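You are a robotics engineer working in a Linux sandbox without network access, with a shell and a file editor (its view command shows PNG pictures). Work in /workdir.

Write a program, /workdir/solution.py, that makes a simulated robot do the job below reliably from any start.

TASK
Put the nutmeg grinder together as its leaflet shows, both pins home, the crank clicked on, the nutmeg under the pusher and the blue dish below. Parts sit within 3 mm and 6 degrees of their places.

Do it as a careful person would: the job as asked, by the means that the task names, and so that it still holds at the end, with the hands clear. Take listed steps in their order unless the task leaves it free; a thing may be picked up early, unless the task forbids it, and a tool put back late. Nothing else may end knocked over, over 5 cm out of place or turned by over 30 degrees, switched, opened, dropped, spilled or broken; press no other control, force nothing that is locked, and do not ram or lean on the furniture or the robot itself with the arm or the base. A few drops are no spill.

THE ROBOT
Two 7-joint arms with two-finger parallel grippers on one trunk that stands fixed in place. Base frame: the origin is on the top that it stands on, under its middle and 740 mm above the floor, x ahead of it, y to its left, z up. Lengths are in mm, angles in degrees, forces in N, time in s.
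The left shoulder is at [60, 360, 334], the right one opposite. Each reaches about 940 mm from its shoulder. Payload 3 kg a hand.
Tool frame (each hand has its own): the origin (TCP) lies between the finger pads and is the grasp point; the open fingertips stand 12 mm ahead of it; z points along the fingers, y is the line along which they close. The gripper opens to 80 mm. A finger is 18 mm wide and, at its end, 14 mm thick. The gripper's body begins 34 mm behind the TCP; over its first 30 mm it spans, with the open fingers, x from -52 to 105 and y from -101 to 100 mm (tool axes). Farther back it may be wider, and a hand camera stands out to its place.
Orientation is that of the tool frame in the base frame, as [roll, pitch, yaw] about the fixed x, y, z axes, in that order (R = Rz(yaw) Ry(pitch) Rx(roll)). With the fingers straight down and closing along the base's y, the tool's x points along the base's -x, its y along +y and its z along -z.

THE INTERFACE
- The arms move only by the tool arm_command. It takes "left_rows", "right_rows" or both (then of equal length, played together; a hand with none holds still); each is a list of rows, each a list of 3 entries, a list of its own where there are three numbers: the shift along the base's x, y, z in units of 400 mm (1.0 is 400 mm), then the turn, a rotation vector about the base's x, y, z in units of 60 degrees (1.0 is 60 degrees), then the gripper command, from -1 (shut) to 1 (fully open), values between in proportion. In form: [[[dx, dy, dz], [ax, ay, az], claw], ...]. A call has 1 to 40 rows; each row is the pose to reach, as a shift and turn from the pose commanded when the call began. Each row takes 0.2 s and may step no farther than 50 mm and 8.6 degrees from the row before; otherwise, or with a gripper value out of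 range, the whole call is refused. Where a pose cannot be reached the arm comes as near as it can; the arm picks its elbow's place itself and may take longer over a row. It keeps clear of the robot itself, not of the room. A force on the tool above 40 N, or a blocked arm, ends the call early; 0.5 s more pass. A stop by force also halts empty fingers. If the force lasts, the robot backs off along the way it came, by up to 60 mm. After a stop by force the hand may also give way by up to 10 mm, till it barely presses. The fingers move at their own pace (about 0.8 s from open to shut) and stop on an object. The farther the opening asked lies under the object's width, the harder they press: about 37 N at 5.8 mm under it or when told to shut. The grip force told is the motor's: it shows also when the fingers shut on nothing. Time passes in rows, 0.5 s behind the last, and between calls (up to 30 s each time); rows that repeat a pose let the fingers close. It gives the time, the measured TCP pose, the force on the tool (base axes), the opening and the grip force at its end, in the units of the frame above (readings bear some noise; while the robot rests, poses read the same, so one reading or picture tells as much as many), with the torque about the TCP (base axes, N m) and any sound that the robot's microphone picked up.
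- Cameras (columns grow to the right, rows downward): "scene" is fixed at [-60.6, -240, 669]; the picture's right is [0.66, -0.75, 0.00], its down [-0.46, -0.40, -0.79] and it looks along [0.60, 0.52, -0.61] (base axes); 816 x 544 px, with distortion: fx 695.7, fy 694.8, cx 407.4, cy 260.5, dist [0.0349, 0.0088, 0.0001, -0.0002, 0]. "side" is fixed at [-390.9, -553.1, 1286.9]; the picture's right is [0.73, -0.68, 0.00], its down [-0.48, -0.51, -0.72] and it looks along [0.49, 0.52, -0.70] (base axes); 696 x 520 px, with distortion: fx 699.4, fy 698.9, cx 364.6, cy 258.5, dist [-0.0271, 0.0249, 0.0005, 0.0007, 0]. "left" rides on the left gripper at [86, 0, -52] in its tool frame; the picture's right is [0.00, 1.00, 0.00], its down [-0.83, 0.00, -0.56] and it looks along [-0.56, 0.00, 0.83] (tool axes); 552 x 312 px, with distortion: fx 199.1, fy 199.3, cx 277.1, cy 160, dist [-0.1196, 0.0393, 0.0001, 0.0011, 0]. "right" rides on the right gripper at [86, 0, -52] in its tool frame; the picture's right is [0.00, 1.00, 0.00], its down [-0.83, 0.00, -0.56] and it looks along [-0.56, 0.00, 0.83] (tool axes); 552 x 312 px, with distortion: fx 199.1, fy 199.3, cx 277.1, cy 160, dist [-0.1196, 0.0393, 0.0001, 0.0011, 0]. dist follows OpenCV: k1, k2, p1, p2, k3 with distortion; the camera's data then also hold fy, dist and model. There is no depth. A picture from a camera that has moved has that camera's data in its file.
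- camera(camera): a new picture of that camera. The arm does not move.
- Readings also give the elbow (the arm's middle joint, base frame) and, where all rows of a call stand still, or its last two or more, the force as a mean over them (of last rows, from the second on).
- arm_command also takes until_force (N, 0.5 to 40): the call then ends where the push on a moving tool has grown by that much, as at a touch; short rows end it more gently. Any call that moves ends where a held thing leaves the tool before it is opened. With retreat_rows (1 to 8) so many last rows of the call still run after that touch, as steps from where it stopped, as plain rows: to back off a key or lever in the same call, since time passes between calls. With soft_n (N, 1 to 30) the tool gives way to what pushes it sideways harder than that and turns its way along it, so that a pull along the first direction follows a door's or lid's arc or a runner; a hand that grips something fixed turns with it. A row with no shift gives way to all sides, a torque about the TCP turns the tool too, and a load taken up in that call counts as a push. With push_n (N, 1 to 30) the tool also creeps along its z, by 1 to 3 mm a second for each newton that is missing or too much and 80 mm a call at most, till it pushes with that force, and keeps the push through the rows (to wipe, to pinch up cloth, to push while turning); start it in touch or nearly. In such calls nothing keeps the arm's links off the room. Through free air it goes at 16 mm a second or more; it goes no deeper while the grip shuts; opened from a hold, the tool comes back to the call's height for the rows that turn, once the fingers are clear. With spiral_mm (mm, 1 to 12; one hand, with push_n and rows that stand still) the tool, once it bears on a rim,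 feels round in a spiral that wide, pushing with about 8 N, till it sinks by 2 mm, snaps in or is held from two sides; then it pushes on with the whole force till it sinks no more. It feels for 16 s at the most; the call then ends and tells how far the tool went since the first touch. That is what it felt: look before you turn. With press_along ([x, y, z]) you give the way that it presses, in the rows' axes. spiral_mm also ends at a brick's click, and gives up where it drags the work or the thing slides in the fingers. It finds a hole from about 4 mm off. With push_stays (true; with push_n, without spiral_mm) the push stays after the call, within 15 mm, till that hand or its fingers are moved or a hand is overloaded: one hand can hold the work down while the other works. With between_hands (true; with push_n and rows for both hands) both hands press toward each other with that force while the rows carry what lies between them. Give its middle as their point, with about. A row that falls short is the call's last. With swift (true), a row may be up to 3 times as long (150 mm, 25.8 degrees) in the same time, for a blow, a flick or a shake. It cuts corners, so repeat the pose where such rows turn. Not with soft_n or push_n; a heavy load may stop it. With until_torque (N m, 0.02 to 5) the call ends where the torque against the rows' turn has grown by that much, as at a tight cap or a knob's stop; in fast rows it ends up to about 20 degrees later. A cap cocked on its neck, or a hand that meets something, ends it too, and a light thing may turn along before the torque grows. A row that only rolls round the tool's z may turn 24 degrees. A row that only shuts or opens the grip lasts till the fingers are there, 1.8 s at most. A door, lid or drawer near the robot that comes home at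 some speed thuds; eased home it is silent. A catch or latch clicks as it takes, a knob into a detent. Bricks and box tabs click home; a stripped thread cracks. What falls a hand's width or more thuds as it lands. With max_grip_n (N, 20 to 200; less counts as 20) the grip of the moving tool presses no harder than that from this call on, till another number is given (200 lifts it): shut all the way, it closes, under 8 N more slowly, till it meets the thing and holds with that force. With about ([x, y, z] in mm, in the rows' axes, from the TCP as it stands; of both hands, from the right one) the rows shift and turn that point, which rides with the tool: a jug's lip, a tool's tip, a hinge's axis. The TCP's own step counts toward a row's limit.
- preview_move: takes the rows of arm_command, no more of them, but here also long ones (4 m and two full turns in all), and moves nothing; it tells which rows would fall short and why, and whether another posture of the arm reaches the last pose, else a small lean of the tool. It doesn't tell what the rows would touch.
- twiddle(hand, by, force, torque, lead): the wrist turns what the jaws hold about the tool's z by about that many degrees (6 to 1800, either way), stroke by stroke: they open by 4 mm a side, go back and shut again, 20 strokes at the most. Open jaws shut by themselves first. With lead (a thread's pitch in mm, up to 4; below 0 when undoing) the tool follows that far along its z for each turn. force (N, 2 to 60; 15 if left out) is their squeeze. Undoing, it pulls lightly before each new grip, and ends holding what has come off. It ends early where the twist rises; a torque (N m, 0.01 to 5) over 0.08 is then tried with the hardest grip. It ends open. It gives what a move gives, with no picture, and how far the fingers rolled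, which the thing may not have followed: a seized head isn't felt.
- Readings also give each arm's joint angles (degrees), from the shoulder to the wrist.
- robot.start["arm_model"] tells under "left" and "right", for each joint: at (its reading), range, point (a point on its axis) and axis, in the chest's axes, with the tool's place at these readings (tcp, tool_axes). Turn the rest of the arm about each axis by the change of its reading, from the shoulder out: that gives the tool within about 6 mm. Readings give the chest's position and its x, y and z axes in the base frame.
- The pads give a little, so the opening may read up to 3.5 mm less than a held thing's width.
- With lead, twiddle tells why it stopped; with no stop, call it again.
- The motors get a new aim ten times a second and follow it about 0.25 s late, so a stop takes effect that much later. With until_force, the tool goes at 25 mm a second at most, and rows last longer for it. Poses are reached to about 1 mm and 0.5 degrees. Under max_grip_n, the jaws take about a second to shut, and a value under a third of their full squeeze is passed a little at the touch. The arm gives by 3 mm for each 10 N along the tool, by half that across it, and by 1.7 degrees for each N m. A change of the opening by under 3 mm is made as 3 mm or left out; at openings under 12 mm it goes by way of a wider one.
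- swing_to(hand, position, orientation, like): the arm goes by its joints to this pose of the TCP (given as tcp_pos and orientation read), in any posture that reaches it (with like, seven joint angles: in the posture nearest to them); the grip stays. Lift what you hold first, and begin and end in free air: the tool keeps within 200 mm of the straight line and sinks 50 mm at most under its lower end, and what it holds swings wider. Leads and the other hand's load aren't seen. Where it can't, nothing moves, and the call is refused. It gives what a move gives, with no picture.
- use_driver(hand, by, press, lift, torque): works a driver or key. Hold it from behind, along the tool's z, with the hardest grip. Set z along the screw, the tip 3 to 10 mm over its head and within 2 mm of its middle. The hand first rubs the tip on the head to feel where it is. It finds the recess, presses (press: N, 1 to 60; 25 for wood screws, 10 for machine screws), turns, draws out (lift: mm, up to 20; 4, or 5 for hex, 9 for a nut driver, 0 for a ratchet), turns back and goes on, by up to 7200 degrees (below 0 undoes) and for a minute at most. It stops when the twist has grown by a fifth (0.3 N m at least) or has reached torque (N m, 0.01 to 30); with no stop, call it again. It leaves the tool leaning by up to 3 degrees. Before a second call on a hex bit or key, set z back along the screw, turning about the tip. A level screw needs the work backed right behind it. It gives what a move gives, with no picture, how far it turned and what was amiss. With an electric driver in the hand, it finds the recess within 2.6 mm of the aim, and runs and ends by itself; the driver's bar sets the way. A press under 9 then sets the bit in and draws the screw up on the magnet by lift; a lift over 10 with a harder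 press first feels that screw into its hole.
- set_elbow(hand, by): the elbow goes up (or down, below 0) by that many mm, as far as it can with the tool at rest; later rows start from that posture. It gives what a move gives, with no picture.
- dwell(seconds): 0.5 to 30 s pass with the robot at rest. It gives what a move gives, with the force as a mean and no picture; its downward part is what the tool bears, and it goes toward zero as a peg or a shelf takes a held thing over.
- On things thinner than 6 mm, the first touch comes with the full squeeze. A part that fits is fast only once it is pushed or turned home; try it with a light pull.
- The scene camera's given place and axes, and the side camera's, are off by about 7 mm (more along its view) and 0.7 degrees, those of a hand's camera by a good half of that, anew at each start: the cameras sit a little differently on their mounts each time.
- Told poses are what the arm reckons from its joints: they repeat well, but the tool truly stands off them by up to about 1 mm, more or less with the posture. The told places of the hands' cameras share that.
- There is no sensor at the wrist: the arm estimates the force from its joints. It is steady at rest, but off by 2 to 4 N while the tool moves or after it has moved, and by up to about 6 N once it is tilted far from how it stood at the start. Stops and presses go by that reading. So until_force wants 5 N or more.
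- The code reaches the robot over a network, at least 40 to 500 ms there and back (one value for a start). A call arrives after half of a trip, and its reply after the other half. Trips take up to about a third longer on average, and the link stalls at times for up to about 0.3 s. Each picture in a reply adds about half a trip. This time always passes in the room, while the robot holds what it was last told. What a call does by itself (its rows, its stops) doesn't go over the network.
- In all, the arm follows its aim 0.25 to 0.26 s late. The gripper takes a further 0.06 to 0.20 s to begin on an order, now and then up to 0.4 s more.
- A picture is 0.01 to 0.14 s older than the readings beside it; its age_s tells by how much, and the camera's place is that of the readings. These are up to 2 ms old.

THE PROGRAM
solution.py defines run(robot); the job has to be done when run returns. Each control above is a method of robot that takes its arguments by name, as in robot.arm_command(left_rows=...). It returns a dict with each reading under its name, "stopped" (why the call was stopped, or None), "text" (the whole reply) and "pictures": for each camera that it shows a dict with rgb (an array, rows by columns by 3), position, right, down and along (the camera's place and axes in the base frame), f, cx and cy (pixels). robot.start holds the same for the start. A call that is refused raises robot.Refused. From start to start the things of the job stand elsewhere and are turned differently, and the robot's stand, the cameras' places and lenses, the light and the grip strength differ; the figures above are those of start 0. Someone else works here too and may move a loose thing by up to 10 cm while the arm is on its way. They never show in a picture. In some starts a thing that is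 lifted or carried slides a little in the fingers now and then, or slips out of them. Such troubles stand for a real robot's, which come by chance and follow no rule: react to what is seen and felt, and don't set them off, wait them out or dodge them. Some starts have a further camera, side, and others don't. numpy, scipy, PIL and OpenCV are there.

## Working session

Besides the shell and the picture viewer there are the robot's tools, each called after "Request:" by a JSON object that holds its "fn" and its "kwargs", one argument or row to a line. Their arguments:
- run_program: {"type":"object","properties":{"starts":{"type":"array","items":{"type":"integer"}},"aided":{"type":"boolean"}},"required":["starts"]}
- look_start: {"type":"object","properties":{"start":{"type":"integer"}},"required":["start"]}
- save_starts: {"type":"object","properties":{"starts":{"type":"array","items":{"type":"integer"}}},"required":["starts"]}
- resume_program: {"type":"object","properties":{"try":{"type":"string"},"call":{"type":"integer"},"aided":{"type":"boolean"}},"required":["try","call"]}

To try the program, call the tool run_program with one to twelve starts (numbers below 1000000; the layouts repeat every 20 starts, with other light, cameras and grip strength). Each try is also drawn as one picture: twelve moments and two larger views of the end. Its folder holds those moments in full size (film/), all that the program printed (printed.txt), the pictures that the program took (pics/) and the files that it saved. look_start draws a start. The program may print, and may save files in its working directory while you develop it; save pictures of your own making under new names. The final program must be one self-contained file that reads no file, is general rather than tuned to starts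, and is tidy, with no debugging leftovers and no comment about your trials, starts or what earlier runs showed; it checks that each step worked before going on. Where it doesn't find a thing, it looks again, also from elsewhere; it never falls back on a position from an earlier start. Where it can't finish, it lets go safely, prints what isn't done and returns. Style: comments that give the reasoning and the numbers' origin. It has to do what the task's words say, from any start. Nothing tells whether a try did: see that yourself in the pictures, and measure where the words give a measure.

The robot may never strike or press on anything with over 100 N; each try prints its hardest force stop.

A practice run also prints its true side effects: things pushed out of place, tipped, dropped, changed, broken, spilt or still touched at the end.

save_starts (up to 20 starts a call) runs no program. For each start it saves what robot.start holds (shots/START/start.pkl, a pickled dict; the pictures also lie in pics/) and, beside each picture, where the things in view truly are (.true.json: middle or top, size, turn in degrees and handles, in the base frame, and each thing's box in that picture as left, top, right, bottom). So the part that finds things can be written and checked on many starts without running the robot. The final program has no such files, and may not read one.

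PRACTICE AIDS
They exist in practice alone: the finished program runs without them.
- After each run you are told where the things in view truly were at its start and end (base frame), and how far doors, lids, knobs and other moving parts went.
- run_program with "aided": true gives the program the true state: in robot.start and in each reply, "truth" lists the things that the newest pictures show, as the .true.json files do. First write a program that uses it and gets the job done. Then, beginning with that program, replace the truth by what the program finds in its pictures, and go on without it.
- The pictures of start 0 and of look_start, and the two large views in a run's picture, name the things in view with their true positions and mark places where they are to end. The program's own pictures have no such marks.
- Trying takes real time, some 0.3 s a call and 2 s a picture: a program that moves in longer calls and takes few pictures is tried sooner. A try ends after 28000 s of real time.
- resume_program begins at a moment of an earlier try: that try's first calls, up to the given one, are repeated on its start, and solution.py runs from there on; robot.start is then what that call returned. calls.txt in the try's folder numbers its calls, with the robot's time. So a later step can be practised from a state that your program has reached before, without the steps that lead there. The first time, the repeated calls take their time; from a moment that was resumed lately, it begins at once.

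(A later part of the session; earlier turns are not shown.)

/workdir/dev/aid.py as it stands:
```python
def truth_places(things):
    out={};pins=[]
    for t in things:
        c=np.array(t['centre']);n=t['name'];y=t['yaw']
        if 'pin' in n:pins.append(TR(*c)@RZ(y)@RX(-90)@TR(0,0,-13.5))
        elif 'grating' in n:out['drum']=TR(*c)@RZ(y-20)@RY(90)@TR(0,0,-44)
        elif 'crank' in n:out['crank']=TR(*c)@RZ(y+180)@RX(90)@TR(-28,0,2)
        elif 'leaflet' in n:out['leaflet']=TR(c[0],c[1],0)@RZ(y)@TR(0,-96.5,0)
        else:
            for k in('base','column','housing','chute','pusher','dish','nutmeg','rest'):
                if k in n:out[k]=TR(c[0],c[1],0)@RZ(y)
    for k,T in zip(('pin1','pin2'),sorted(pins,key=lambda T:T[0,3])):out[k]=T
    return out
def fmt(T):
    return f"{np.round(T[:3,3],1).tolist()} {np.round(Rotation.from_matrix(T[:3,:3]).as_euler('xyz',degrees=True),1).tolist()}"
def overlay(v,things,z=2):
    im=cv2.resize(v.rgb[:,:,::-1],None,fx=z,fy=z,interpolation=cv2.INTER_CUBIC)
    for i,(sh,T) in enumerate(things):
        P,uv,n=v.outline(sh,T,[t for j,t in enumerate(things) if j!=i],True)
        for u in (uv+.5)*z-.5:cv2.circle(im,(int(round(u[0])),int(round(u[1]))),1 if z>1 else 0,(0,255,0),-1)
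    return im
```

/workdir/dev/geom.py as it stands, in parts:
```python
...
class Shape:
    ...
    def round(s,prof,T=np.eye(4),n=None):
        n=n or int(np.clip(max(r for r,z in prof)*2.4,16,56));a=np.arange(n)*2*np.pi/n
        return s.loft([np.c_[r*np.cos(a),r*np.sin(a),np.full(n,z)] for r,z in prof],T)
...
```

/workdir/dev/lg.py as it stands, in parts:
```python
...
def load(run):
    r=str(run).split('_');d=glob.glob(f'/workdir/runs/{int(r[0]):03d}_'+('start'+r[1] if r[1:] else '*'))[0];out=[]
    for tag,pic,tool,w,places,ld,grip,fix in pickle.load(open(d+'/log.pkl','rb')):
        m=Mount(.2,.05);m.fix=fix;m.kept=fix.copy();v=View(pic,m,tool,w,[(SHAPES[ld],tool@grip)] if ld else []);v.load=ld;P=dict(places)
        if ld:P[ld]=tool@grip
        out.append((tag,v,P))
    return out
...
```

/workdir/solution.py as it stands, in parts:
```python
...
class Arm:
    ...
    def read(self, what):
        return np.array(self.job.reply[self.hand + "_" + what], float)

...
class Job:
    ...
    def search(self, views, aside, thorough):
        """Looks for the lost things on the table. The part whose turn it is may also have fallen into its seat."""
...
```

View /workdir/pics/nut141.png

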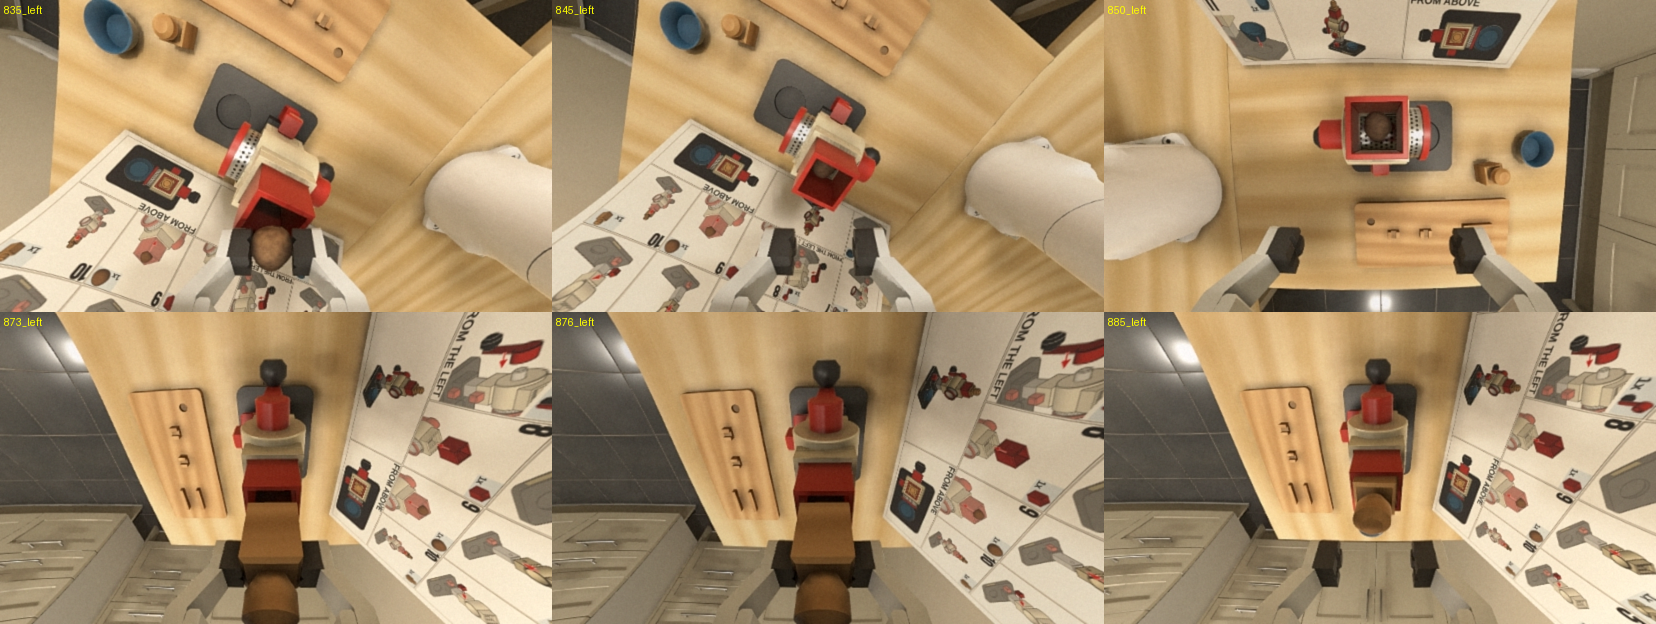

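View /workdir/pics/crank141.png

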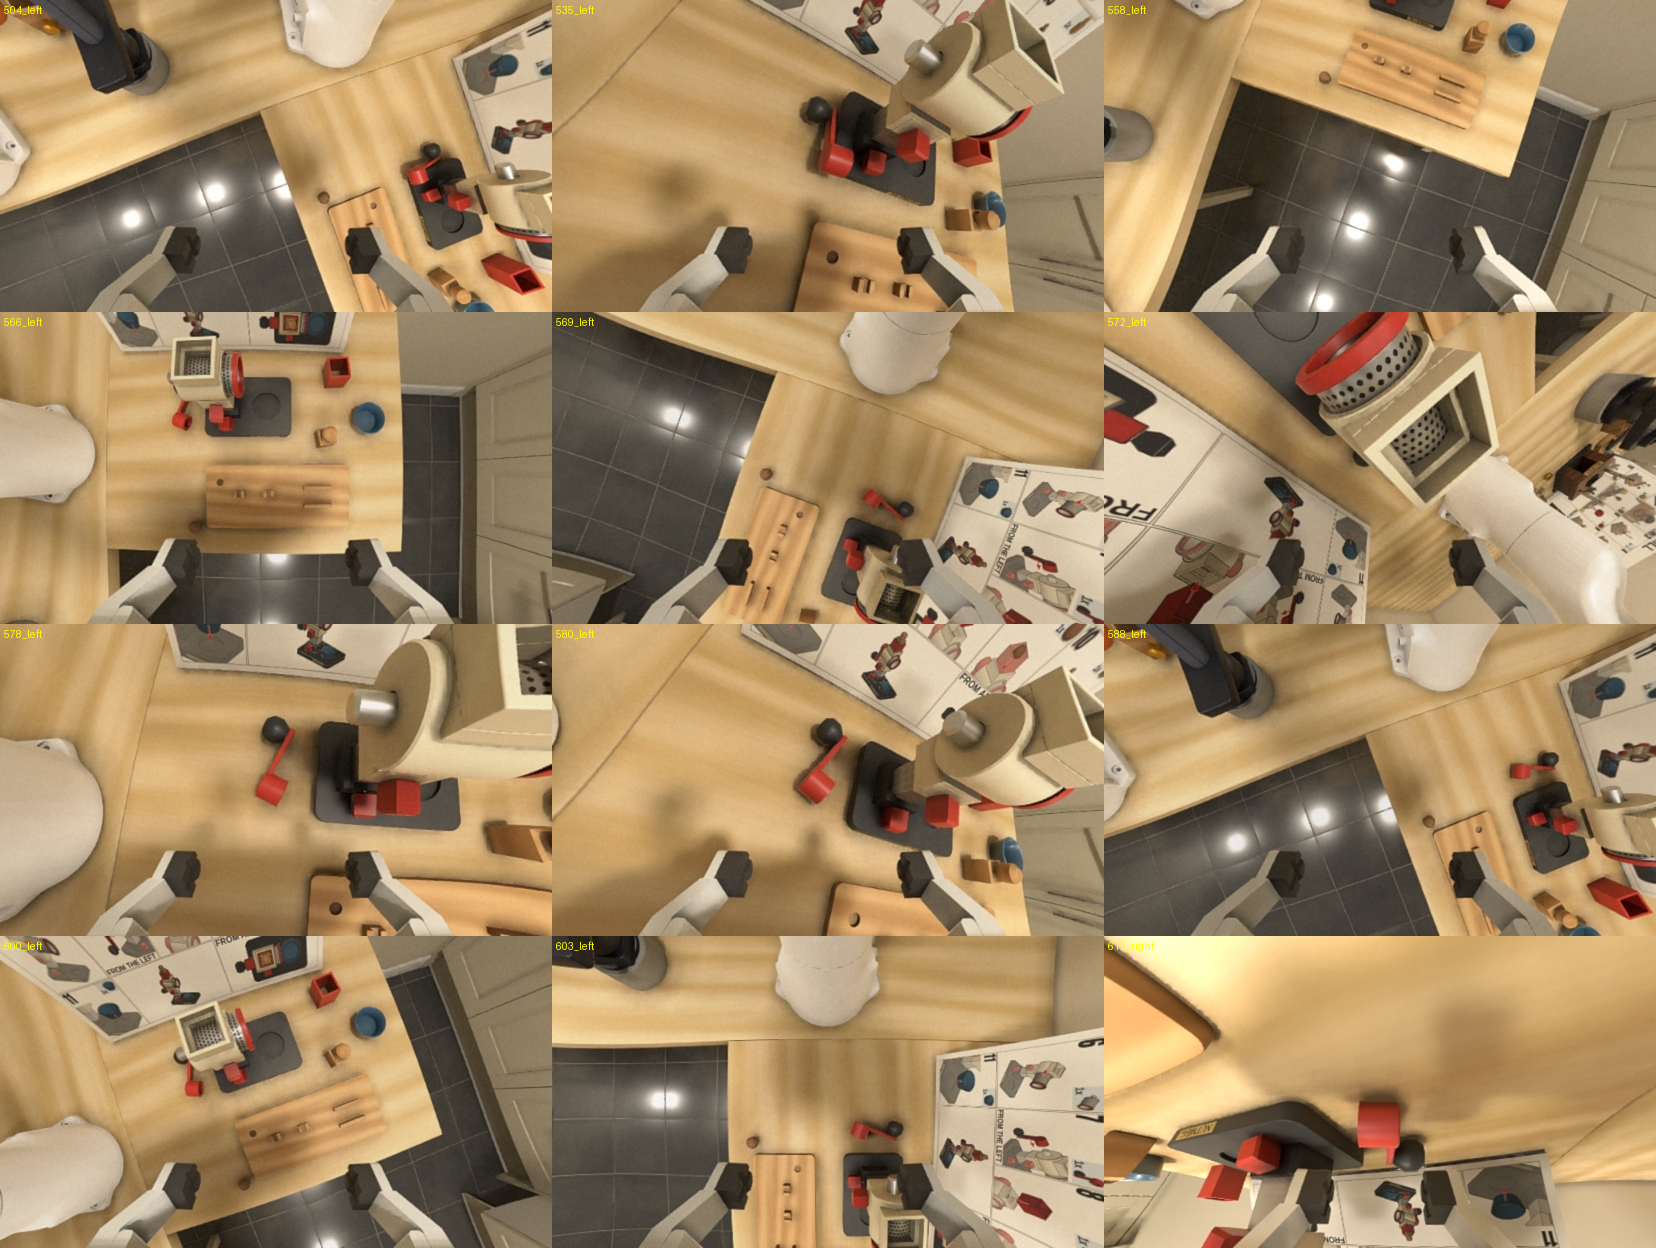

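```bash
cd /workdir; cat > dev/ends081.py <<'E'
import numpy as np
# base(x,y,yaw), column(x,y,z,yaw), pinlow, pinhigh, housing, drum, chute, pusher, dish, crank
E={137:[(433,278,0),(399,277,56,-180),(399,268,29,-1),(400,267,83,1),(397,276,119,0),(398,276,124,91),(400,276,175,90),(401,277,197,0),(465,277,23),(346,276,97)],
138:[(347,346,15),(314,337,56,-165),(317,328,29,15),(316,327,83,14),(312,337,119,13),(312,336,124,104),(314,337,175,-167),(314,337,197,13),(379,354,23),(262,324,96)],
139:[(446,393,0),(412,393,56,-180),(412,383,29,1),(413,383,83,2),(411,392,119,1),(410,392,124,91),(413,392,175,91),(414,392,197,1),(479,393,23),(359,391,97)],
140:[(437,354,-2),(403,354,56,-1),(403,345,29,-1),(403,345,83,-1),(402,354,119,-1),(401,354,124,89),(403,354,175,89),(403,354,197,89),(471,353,24),(350,355,97)],
141:[(432,439,0),(398,439,56,180),(398,430,29,-1),(398,429,83,1),(396,438,119,0),(396,439,124,91),(398,439,175,0),(397,438,197,90),(465,438,23),(345,438,96)],
142:[(386,366,0),(352,366,56,180),(352,357,29,0),(352,356,83,1),(350,365,119,0),(350,365,124,91),(352,365,175,-90),(352,364,197,-180),(419,365,23),(299,366,96)],
143:[(398,492,3),(364,490,56,3),(365,481,29,3),(365,481,83,2),(362,490,119,3),(362,490,124,94),(364,490,175,-177),(363,490,197,-177),(431,493,23),(311,487,96)],
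144:[(396,313,-4),(362,315,56,-4),(362,306,29,-5),(362,305,83,-4),(361,315,119,-4),(360,315,124,86),(363,315,175,-4),(363,314,197,-94),(428,310,23),(309,318,97)],
145:[(465,355,2),(430,354,56,1),(431,344,29,1),(431,346,83,0),(429,354,119,1),(429,355,124,91),(431,355,175,-89),(432,354,197,1),(497,357,23),(378,353,97)],
146:[(421,332,-3),(387,333,56,-3),(387,324,29,-2),(387,325,83,-2),(385,334,119,-3),(385,334,124,87),(387,334,175,-93),(387,333,197,87),(454,330,23),(333,335,96)],
147:[(425,376,-10),(391,382,56,-10),(389,373,29,-11),(390,373,83,-9),(389,382,119,-10),(389,382,124,80),(392,382,175,170),(392,381,197,-100),(457,370,23),(339,391,96)],
148:[(445,473,-7),(411,477,56,-8),(410,468,29,-7),(410,468,83,-7),(409,478,119,-7),(408,478,124,84),(411,478,175,-97),(411,477,198,83),(477,468,23),(357,485,96)]}
N='column pin1 pin2 housing drum chute pusher dish crank'.split()
want=np.array([(-34,0,56),(-34,-9,29),(-34,-9,83),(-35.5,0,119),(-36,0,124),(-34,0,175),(-34,0,197),(33,0,23),(-87,0,96.5)])
for s,(b,*P) in E.items():
    c,n=np.cos(np.radians(b[2])),np.sin(np.radians(b[2]))
    rel=np.array([(c*(p[0]-b[0])+n*(p[1]-b[1]),-n*(p[0]-b[0])+c*(p[1]-b[1]),p[2]) for p in P])
    d=np.linalg.norm(rel-want,axis=1);a=[abs((p[3]-b[2]+45)%90-45) for p in P if len(p)>3]
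    print(s,'worst',N[d.argmax()],d.max().round(1),'mm',max(a),'deg')
E
python3 dev/ends081.py; sed -n 2140,2208p solution.py; cd dev; python3 - <<'E'
import pickle,glob
for d in sorted(glob.glob('../runs/076_start*')):
    L=pickle.load(open(d+'/log.pkl','rb'))
    for i,e in enumerate(L):
        s=str(e)
        if 'above 40' in s or 'force on the tool' in s and 'stopped in' in s and 'until' not in s:
            print(d,i,s[:50])
print(type(L),type(L[5]),str(L[60])[:1500])
E
```

```text
137 worst pin2 2.2 mm 1 deg
138 worst pin2 1.6 mm 2 deg
139 worst pusher 2.2 mm 2 deg
140 worst crank 2.1 mm 1 deg
141 worst pusher 1.4 mm 1 deg
142 worst pusher 2.0 mm 1 deg
143 worst pusher 1.1 mm 1 deg
144 worst pusher 1.7 mm 1 deg
145 worst dish 1.3 mm 2 deg
146 worst crank 2.0 mm 1 deg
147 worst housing 1.1 mm 1 deg
148 worst crank 2.2 mm 1 deg
    def take(self, plan):
        name, arm = plan.name, plan.arm
        arm.other.park()
        T = plan.lying @ plan.grasp
        swivel = plan_takes(arm, T[None], plan.width, solids_of(self.places, but=[name]))[1][0]
        arm.travel(T @ TR(0, 0, -BACK), min(plan.width + GAPE, 80), swivel)
        view = arm.look()
        self.watch(view)
        body = resting(name, plan.lying, 3, 4)
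        fit([body], [view], (14, 5, 2), others(self.places, name))
        if body.score < ABSENT * (0.7 if name in self.faint else 1) or gap(body.T, plan.lying)[0] > 6:
            self.lost.add(name)
        if self.lost:
            raise Trouble("not where it was: " + ", ".join(sorted(self.lost)))
        self.places[name] = arm.source = body.T
        T = body.T @ plan.grasp
        # The fingers come down 3 mm beside the crank's arm, and only then move up to it.
        above = shifted(T, -3 * body.T[:3, 2] * (name == "crank")) @ TR(0, 0, -BACK)
        arm.settle(above)
        if not arm.feel_to(T):
            arm.move(above, 10)
            raise Trouble(f"the fingers met something on their way to the {name}")
        arm.fingers(0)
        if not -5 < arm.width - plan.width < 3:
            arm.fingers(min(plan.width + GAPE, 80))
            arm.move(above, 10)
            raise Trouble(f"the fingers did not get the {name}")
        arm.load, arm.held_width, arm.marks, arm.slid = name, arm.width, None, False
        arm.grip = arm.taken = inv(arm.T) @ body.T
        self.see_load(arm, arm.look())
        # A part that sits askew on the grinder has to come out of its seat first.
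        seated = name in SEATS and name not in PUSHED and gap(body.T, self.seat(name))[0] < 20
        arm.move(shifted(arm.T, UP * (LIFT + SEATS[name].depth if seated else LIFT)), 5)
        self.see_load(arm, arm.look())

    def let_go(self, arm):
        self.places[arm.load] = arm.T @ arm.grip
        arm.load = None
        arm.fingers(arm.held_width + SLACKEN)
        arm.move(arm.T @ TR(0, 0, -BACK), 8)

    def set_down(self, arm, T):
        """Puts the part in the hand on the table at T."""
        name = arm.load
        arm.come_over(shifted(T @ inv(arm.grip), UP * 17))
        # As in feel_to, a stop well above the table counts only when it comes twice.
        height, carried = np.inf, arm.force()[2]
        beyond, force = (10, 14) if name == "base" else (4, 6)
        while 3 < (arm.T @ arm.grip - T)[2, 3] < height - 1.5:
            height = (arm.T @ arm.grip - T)[2, 3]
            arm.push(-UP, height + beyond, force)
        # After a stop the hand may back off by 10 mm. The base is too heavy to be let go there, so it is lowered on
        # till the table takes half of its 16 N; with the arm's give, a step of 2.5 mm hands over no more than that.
        for _ in range(5 * (name == "base")):
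            if (arm.T @ arm.grip - T)[2, 3] > 1.5 and arm.force()[2] - carried < 8:
                arm.rows([shifted(arm.T, -UP * 2.5)] * 3)
        self.let_go(arm)
        body, view = resting(name, T, 3, 4), arm.look()
        fit([body], [view], (10, 4, 2), others(self.places, name))
        self.places[name] = body.T
        self.watch(view)
        if body.score < ABSENT:
            self.lost.add(name)
            raise Trouble(f"the {name} is not where it was set down")

    def shift(self, plan):
        self.take(plan)
        self.set_down(plan.arm, plan.goal.pose)

<class 'list'> <class 'tuple'> ('380 take drum', {'position': array([572.1, 350. , 118.8]), 'right': array([-0.0033, -1.    ,  0.0047]), 'down': array([-0.3172,  0.0056,  0.9483]), 'along': array([-0.9483,  0.0017, -0.3173]), 'f': 199.1, 'fy': 199.3, 'cx': 277.1, 'cy': 160.0, 'dist': array([-1.196e-01,  3.930e-02,  1.000e-04,  1.100e-03,  0.000e+00]), 'rgb': array([[[108,  92,  71],
        [107,  92,  71],
        [105,  90,  68],
        ...,
        [217, 165, 107],
        [216, 164, 107],
        [217, 164, 107]],

       [[108,  93,  71],
        [108,  92,  71],
        [106,  91,  70],
        ...,
        [216, 163, 106],
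        [215, 162, 105],
        [216, 163, 107]],

       [[109,  94,  72],
        [108,  92,  71],
        [108,  92,  71],
        ...,
        [216, 163, 106],
        [215, 162, 106],
        [215, 163, 106]],

       ...,

       [[117, 107,  91],
        [116, 106,  90],
        [116, 106,  90],
        ...,
        [173, 145, 109],
        [172, 143, 108],
        [171, 143, 108]],

       [[115, 105,  90],
        [115, 104,  89],
        [116, 105,  90],
        ...,
        [175, 147, 111],
        [173, 146, 110],
        [172, 145, 110]],

       [[110,  99,  84],
        [113, 102,  88],
        [119, 108,  93],
        ...,
        [176, 148, 112],
        [176, 149, 112],
        [174, 146, 111]]], shape=(312, 552, 3), dtype=uint8)}, array([[ 7.95462577e-01, -2.06300221e-03, -6.05999202e-01,
         4.72500000e+02],
       [-4.16507037e-03, -9.99989198e-01, -2.0
```

```bash
cd /workdir; grep -l -E "above 40|40 N" runs/07[3-6]_*/dbg.txt | head; for f in $(grep -l -E "above 40|40 N" runs/076_*/dbg.txt); do echo == $f; grep -n -E -B9 -A5 "above 40|40 N" $f | cut -c1-330 | head -50; done; sed -n 1,25p runs/076_start124/dbg.txt | cut -c1-250
```

```text
runs/073_start82/dbg.txt
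runs/076_start126/dbg.txt
runs/076_start133/dbg.txt
== runs/076_start126/dbg.txt
25-  before [-0.8 -0.6  0.   0.   0.   0. ] 0.6 448
26-  grip 44.2 [2.2 1.5 0.7] [  2.8  15.5   5.3 155.6  57.8  16.   34.2]
27-  [look 12 call 62 t 167]
28-  load base [-0.4  0.4 -0.3 -0.1 -0.2 -0.2] 0.57 377 44.2
29-  [look 13 call 64 t 170]
30-  stayed 0.97 353 
31-  load base [-0.7  0.7 -0.7 -0.1 -0.1 -0.2] 0.55 384 44.2
32-   way left 15 57 1
33-  down [419.8, 331.4, 0.3] [-0.3, -0.2, -2.3] [  0.    0.5 -18.4]
34:   stop: arm_command stopped in row 1 (left hand): the force on the tool passed its limit at 40 N (the readings are from after the stop); the commanded pose is now the measured one
35-  [look 14 call 72 t 195]
36-  stands [-0.9 -0.4 -0.  -0.   0.  -0.1] 0.59
37-take chute left 8.0 0 [400.4, 428.3, 32.0] [180.0, -15.0, -87.8] -> [550.0, 278.0, 32.0] [-180.0, -15.0, -135.0]
38-  [look 15 call 78 t 210]
39-  before [-0.7 -0.2  0.   0.   0.  -0.1] 0.64 186
== runs/076_start133/dbg.txt
26-  before [ 0.5  0.1  0.   0.  -0.   0.1] 0.64 443
27-  grip 44.1 [-0.9  1.3 -0.5] [  3.7  14.7  -1.5 156.   72.3  21.1  26.4]
28-  [look 12 call 60 t 148]
29-  load base [-0.3  0.1 -0.2  0.1 -0.2 -0. ] 0.57 402 44.1
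30-  [look 13 call 62 t 149]
31-  stayed 0.95 377 
32-  load base [-0.3  0.3 -0.3  0.1 -0.2  0. ] 0.57 402 44.1
33-   way left 15 50 0
34-  down [387.7, 353.5, 0.5] [0.0, -0.2, 2.0] [  0.6  -1.5 -15.5]
35:   stop: arm_command stopped in row 1 (left hand): the force on the tool passed its limit at 40 N (the readings are from after the stop); the commanded pose is now the measured one
36-  [look 14 call 71 t 171]
37-  stands [ 0.7  0.7  0.  -0.  -0.  -0.1] 0.57
38-take column left 8.0 0 [213.5, 292.7, 70.0] [-180.0, -50.0, 154.9] -> [514.0, 323.0, 70.0] [-180.0, -50.0, -90.0]
39-  [look 15 call 75 t 178]
40-  before [ 0.8  0.1 -0.   0.   0.  -0.1] 0.47 96
  [look 0 call 5 t 7]
  [look 1 call 8 t 12]
  [look 2 call 11 t 16]
  [look 3 call 13 t 18]
  [look 4 call 18 t 24]
  [look 5 call 23 t 32]
cal [array([-0.17,  0.38,  7.32,  0.27, -0.12,  0.25]), array([0., 0., 0., 0., 0., 0.])] {'base': 0.67, 'dish': 0.51, 'chute': 0.59}
cal [array([ 0.12,  0.  ,  7.04,  0.22, -0.14,  0.28]), array([0., 0., 0., 0., 0., 0.])] {'base': 0.67, 'dish': 0.51, 'chute': 0.59, 'crank': 0.61, 'housing': 0.58, 'pin1': 0.55, 'pin2': 0.54, 'drum': 0.54, 'column': 0.55, 'pusher': 0.48, 'nutmeg': 0
cal [array([ 0.34, -0.15,  7.23,  0.18, -0.17,  0.28]), array([0., 0., 0., 0., 0., 0.])] {'base': 0.66, 'dish': 0.51, 'chute': 0.58, 'crank': 0.61, 'housing': 0.58, 'pin1': 0.56, 'pin2': 0.54, 'drum': 0.54, 'column': 0.55, 'pusher': 0.48, 'nutmeg': 0
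  [look 6 call 26 t 46]
  [look 7 call 29 t 52]
cal [array([ 0.02, -0.07,  7.21,  0.2 , -0.13,  0.29]), array([0., 0., 0., 0., 0., 0.])] {'base': 0.49, 'dish': 0.51, 'chute': 0.59, 'crank': 0.59, 'housing': 0.59, 'pin1': 0.57, 'pin2': 0.55, 'drum': 0.54, 'column': 0.56, 'pusher': 0.49, 'nutmeg': 0
   swing [ -5. -22.  -0. 112.   4.  50.  83.] [-2. -0.  1.  0.  1. -0. -1.] [0.2 0.2] 58.6
  [look 8 call 36 t 69]
cal [array([-0.76, -0.07,  7.41,  0.2 , -0.01,  0.27]), array([-0.63,  5.12, -9.51, -0.04, -0.11,  0.45])] {'base': 0.44, 'dish': 0.5, 'chute': 0.6, 'crank': 0.62, 'housing': 0.58, 'pin1': 0.54, 'pin2': 0.53, 'drum': 0.53, 'column': 0.54, 'pusher': 0
  [look 9 call 40 t 82]
cal [array([-0.81, -0.09,  7.36,  0.19, -0.01,  0.25]), array([ 0.28,  3.53, -9.29, -0.28, -0.16,  0.46])] {'base': 0.39, 'dish': 0.49, 'chute': 0.6, 'crank': 0.62, 'housing': 0.58, 'pin1': 0.54, 'pin2': 0.54, 'drum': 0.52, 'column': 0.54, 'pusher': 
  [look 10 call 47 t 95]
cal [array([-0.87, -0.09,  7.31,  0.2 ,  0.01,  0.26]), array([ 0.43,  3.71, -9.19, -0.23, -0.2 ,  0.47])] {'base': 0.36, 'dish': 0.48, 'chute': 0.6, 'crank': 0.61, 'housing': 0.55, 'pin1': 0.53, 'pin2': 0.54, 'drum': 0.53, 'column': 0.54, 'pusher': 
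MISSED base 482 0.13
MISSED base 428 0.1
MISSED base 482 0.15
MISSED base 517 0.15
MISSED base 483 0.15
TROUBLE looking the base has moved between the pictures 47
```

```bash
cd /workdir; for s in 143 146; do echo == $s; awk '$2<260' runs/081_start$s/calls.txt | awk '{printf "%s:%s:%s ", $1,$2,substr($4,1,3)}'; echo; done; cat dev/build.py
```

```text
== 143
1:3.0:arm 2:4.1:swi 3:5.2:arm 4:8.1:arm 5:9.5:set 6:9.6:cam 7:13.6:arm 8:14.3:arm 9:14.4:cam 10:17.2:arm 11:18.4:arm 12:18.5:cam 13:20.3:arm 14:20.4:cam 15:23.4:arm 16:24.3:set 17:25.0:arm 18:25.9:set 19:26.0:cam 20:29.6:arm 21:30.5:set 22:33.0:arm 23:33.9:set 24:34.0:cam 25:50.8:arm 26:50.9:cam 27:53.0:arm 28:53.0:cam 29:56.9:arm 30:59.7:arm 31:60.5:set 32:60.6:cam 33:66.4:arm 34:68.9:arm 35:69.0:cam 36:72.3:arm 37:74.4:arm 38:74.5:cam 39:79.9:arm 40:81.0:arm 41:82.3:swi 42:86.7:arm 43:91.1:arm 44:95.5:arm 45:96.3:set 46:98.1:arm 47:99.3:set 48:99.3:cam 49:105.4:arm 50:108.4:arm 51:111.3:arm 52:112.5:set 53:113.9:arm 54:113.9:cam 55:120.2:arm 56:120.3:cam 57:143.4:arm 58:144.4:arm 59:145.4:swi 60:145.5:pre 61:145.6:pre 62:148.7:arm 63:150.6:arm 64:150.7:cam 65:151.8:arm 66:152.7:arm 67:155.3:arm 68:156.3:arm 69:157.2:arm 70:159.1:arm 71:159.9:arm 72:159.9:cam 73:161.8:arm 74:161.8:cam 75:165.0:arm 76:166.5:arm 77:172.7:arm 78:173.5:arm 79:174.5:arm 80:175.3:arm 81:176.8:arm 82:176.9:cam 83:178.2:pre 84:178.3:pre 85:181.4:arm 86:183.8:arm 87:183.9:cam 88:185.0:arm 89:185.9:arm 90:188.5:arm 91:189.5:arm 92:190.4:arm 93:191.6:arm 94:192.4:arm 95:192.4:cam 96:194.1:arm 97:194.1:cam 98:197.6:arm 99:200.8:arm 100:200.8:cam 101:202.9:arm 102:203.9:arm 103:203.9:cam 104:205.0:arm 105:206.0:arm 106:206.1:cam 107:207.2:arm 108:208.1:arm 109:208.2:cam 110:209.3:arm 111:210.2:arm 112:210.3:cam 113:211.4:arm 114:212.3:arm 115:213.3:arm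 116:214.3:arm 117:218.5:arm 118:219.7:arm 119:220.5:arm 120:222.3:arm 121:222.3:cam 122:225.3:arm 123:227.3:arm 124:227.3:cam 125:227.6:pre 126:227.6:pre 127:230.6:arm 128:231.5:set 129:233.3:arm 130:234.3:set 131:234.4:cam 132:235.5:arm 133:236.4:arm 134:239.0:arm 135:240.0:arm 136:240.9:arm 137:242.1:arm 138:242.9:arm 139:242.9:cam 140:244.6:arm 141:245.4:set 142:245.5:cam 143:248.4:arm 144:248.4:cam 145:250.3:arm 146:251.3:arm 147:251.4:cam 148:252.5:arm 149:253.5:arm 150:253.5:cam 151:254.6:arm 152:255.6:arm 153:255.7:cam 154:256.8:arm 155:257.7:arm 156:258.7:arm 157:259.7:arm 
== 146
1:2.7:arm 2:3.9:swi 3:5.4:arm 4:6.5:set 5:9.2:arm 6:10.7:set 7:10.9:cam 8:15.2:arm 9:15.4:cam 10:18.5:arm 11:19.9:arm 12:20.1:cam 13:22.2:arm 14:22.4:cam 15:26.0:arm 16:27.4:set 17:27.6:cam 18:31.5:arm 19:34.3:arm 20:34.5:cam 21:50.4:arm 22:50.6:cam 23:54.4:arm 24:57.7:arm 25:59.0:arm 26:59.2:cam 27:64.5:arm 28:65.7:arm 29:69.6:arm 30:73.6:arm 31:76.3:arm 32:77.3:set 33:77.6:cam 34:84.2:arm 35:85.2:set 36:89.8:arm 37:90.8:set 38:94.2:arm 39:94.4:cam 40:101.2:arm 41:102.4:set 42:102.6:cam 43:137.8:arm 44:138.8:arm 45:139.0:pre 46:139.3:pre 47:143.8:arm 48:144.1:cam 49:145.4:arm 50:146.6:arm 51:149.3:arm 52:150.4:arm 53:151.6:arm 54:153.1:arm 55:154.2:arm 56:154.4:cam 57:156.5:arm 58:156.7:cam 59:161.3:arm 60:165.3:arm 61:168.5:arm 62:174.7:arm 63:176.1:arm 64:177.0:arm 65:178.8:arm 66:179.0:cam 67:182.8:pre 68:183.1:pre 69:186.4:arm 70:189.8:arm 71:192.7:arm 72:192.9:cam 73:194.3:arm 74:195.4:arm 75:198.2:arm 76:199.3:arm 77:200.4:arm 78:202.0:arm 79:202.9:arm 80:203.2:cam 81:205.0:arm 82:205.2:cam 83:208.9:arm 84:215.1:arm 85:216.4:arm 86:217.4:arm 87:219.1:arm 88:219.4:cam 89:220.1:pre 90:220.3:pre 91:224.1:arm 92:227.8:arm 93:228.1:cam 94:229.4:arm 95:230.5:arm 96:233.2:arm 97:234.4:arm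 98:235.5:arm 99:237.1:arm 100:238.1:arm 101:238.3:cam 102:240.0:arm 103:240.2:cam 104:243.0:arm 105:244.7:arm 106:246.9:arm 107:247.1:cam 108:251.4:arm 109:252.3:arm 110:252.5:cam 111:255.6:arm 112:257.0:arm 113:257.2:cam 114:259.3:arm 115:259.5:cam 
import sys,glob,os,re
os.chdir('/workdir')
s=''.join(open(p).read() for p in sorted(glob.glob('src/*.py')))
clean=re.sub(r"(?m)^ *dbg\w*\(.*\n","",s)
open('dev/core.py','w').write(clean)
if os.environ.get('FINAL'):open('solution.py','w').write(clean)
else:open('solution.py','w').write(s+''.join('\n\n'+open(e).read() for e in ['dev/aid.py','dev/dbg.py']+sys.argv[1:]))
```

```bash
cd /workdir; python3 - <<'E'
import tokenize,re,ast
src=open('solution.py').read()
pat=re.compile(r"\b(trials?|tries|tried|starts?|runs?|showed|earlier|practice|tested|tests?|observed|debug\w*|experiments?|measured?)\b",re.I)
for t in tokenize.generate_tokens(open('solution.py').readline):
    if t.type==tokenize.COMMENT or (t.type==tokenize.STRING and t.string.startswith('"""')):
        for k,l in enumerate(t.string.split('\n')):
            if pat.search(l):print(t.start[0]+k,l.strip()[:170])
print([ast.unparse(n) for n in ast.walk(ast.parse(src)) if isinstance(n,(ast.Import,ast.ImportFrom))])
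E
grep -n "print(" solution.py; sed -n 1,16p solution.py; sed -n 2556,2648p solution.py; cmp solution.py runs/081_start148/solution.py && echo "solution.py is the version that was tried"
```

```text
5 home, and looked at afterwards. A step that fails is tried again, once all things have been looked at anew.
111 # The parts. Sizes were measured in close-up pictures; they are those of the edges as a camera sees
125 """Joins rings of points by faces. The rings run up the outside and down the inside."""
215 # The crank's origin lies in its hub's closed end; its arm runs along x.
272 # Link lengths as robot.start["arm_model"] gives them: shoulder to elbow, the elbow's offset, elbow to
478 """Starts anew from the guess that it sits so far off its told place."""
1021 """Runs through poses in free air, and makes sure that it got there."""
1100 """Both arms' fixed feet and the camera mast between them, as they measure in the pictures, with the
1458 """The best way for one hand to bring a part to one of the goals, or None. Cheap grasps are tried first.
1596 """The x and y to which the table surely reaches on its two open sides, ahead and to the right. Its edges run
1749 # The tower needs 150 mm round it. A little chance keeps the tries from crowding on one place.
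1780 tips measure 17 mm from the middle to a corner, and pass 3 mm over the table, the rest or the base's plate."""
1882 # Where the mouth is tried if a part lands on its rim; the fits leave about half a mm a side.
1941 leads a fit to wrong edges, so it is also tried up to twice its usual errors away, till two things fit well or
1978 # Close, slanting pictures tell a camera's shift from its turn; the right camera is measured here too.
2269 """Starts a square part that lands on its seat's rim with the tool at T; tells whether there was room to.
2591 """Does a step. If it fails, all is looked at anew, the hands are emptied, and it is tried again."""
2602 """Later steps may have disturbed earlier ones, so the finished grinder is looked at from three sides. Gives the
2615 # The left hand may start over the leaflet, so it first draws back toward the table's front.
['from collections import namedtuple', 'from contextlib import suppress', 'from functools import lru_cache', 'from itertools import islice, product', 'import cv2', 'import numpy as np', 'from numpy.linalg import inv', 'from scipy.spatial.transform import Rotation']
2598:                print(f"{what}: {trouble}")
2646:        print(f"Not finished: {trouble}. Still to be put in: {', '.join(job.steps_left()) or 'nothing'}.")
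"""Assembles the nutmeg grinder as its leaflet shows.

The hands' cameras find the parts by fitting models of their edges. Each step is planned with models of the
arms and of all that stands on the table, lined up by a picture that shows both the part and its seat, felt
home, and looked at afterwards. A step that fails is tried again, once all things have been looked at anew.
"""
from collections import namedtuple
from contextlib import suppress
from functools import lru_cache
from itertools import islice, product

import cv2
import numpy as np
from numpy.linalg import inv
from scipy.spatial.transform import Rotation

                self.built.remove(name)
            short, aside, degrees = self.misfit(name)
            raise Trouble(f"it sits {short:.1f} mm short, {aside:.1f} mm aside and {degrees:.1f} degrees askew")

    def put_back(self, arm):
        """Sets down what a hand holds: where it came from, or else on the nearest free spot."""
        name, rest = arm.load, without(self.places, [arm.load])
        spots = table_spots(name, {**rest, name: arm.source}, ROUND, 30, nearest_rest(name, arm.source))
        spots = sorted(spots[has_air(name, spots, rest)], key=lambda T: sum(gap(T, arm.source)))
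        if is_laid_out(name, arm.source) and air_round(name, arm.source, without(rest, ["rest"]), 1)[0] > 0:
            spots.insert(0, arm.source)
        arm.other.park()
        for T in spots[:300]:
            tool = T @ inv(arm.grip)
            high = shifted(tool, UP * (17 + SLIDE))
            if arm.can_be_at(tool, load=False) and arm.can_be_at(high) and arm.way_to(high) is not None:
                return self.set_down(arm, T)
        raise Trouble(f"there is no place to set the {name} down")

    def recover(self):
        """Empties the hands and looks at all things anew. If something has moved, that must be found before
        anything is set down, unless the load is the base, which would fill the picture."""
        for arm in self.arms:
            # A part that has slipped lies somewhere under the fingers.
            back = arm.T @ TR(0, 0, -BACK)
            if not arm.load and not arm.swivel and arm.T[2, 3] < 150 and arm.can_be_at(back):
                arm.move(back, 8)
        for arm in self.arms:
            if arm.load:
                if self.lost and arm.load != "base":
                    self.look_round()
                self.put_back(arm)
        self.look_round((self.tries - 1) % 2)

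    def attempt(self, what, step, *arguments):
        """Does a step. If it fails, all is looked at anew, the hands are emptied, and it is tried again."""
        for self.tries in range(TRIES):
            try:
                if self.tries and step != self.find_everything:
                    self.recover()
                return step(*arguments)
            except (Trouble, self.robot.Refused) as trouble:
                print(f"{what}: {trouble}")
        raise Trouble(f"{what} failed {TRIES} times")

    def review(self):
        """Later steps may have disturbed earlier ones, so the finished grinder is looked at from three sides. Gives the
        parts in doubt. Column and housing are right if their pins are home, and the pusher hides the nutmeg."""
        middle, front = apply(self.places["housing"], [0, 0, 30]), yaw_of(self.places["base"])
        views = [view for heading in (140, 90, 50)
                 for view in self.look_at(self.left, middle, front + heading, 30, 190)]
        doubts = []
        for name in ("pin1", "pin2", "drum", "crank", "chute", "pusher", "dish"):
            score = self.see_tower(views, name)
            if score < ABSENT or not self.is_home(name) or self.misfit(name)[2] > 4.5:
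                doubts.append(name)
        return doubts

    def work(self):
        # The left hand may start over the leaflet, so it first draws back toward the table's front.
        self.right.park()
        self.left.move(shifted(self.left.T, [0, -60, max(0, 310 - self.left.T[2, 3])]))
        self.attempt("looking", self.find_everything)
        self.attempt("making room", self.make_room)
        for name in SEATS:
            self.attempt(name, self.do_step, name)
        for name in self.attempt("last look", self.review):
            self.attempt(name, self.do_step, name)

    def clear_hands(self):
        """Leaves both hands empty and away from the work, whatever has gone before."""
        def lower(arm):
            arm.push(-UP, arm.T[2, 3], 8)
            self.let_go(arm)

        for arm in self.arms:
            for step in (self.put_back, self.put_back, lower):
                if arm.load:
                    with suppress(Trouble, self.robot.Refused):
                        step(arm)
        for arm in self.arms * 2:
            with suppress(Trouble, self.robot.Refused):
                arm.park()


def run(robot):
    job = Job(robot)
    try:
        job.work()
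    except (Trouble, robot.Refused) as trouble:
        print(f"Not finished: {trouble}. Still to be put in: {', '.join(job.steps_left()) or 'nothing'}.")
    job.clear_hands()
solution.py is the version that was tried
```

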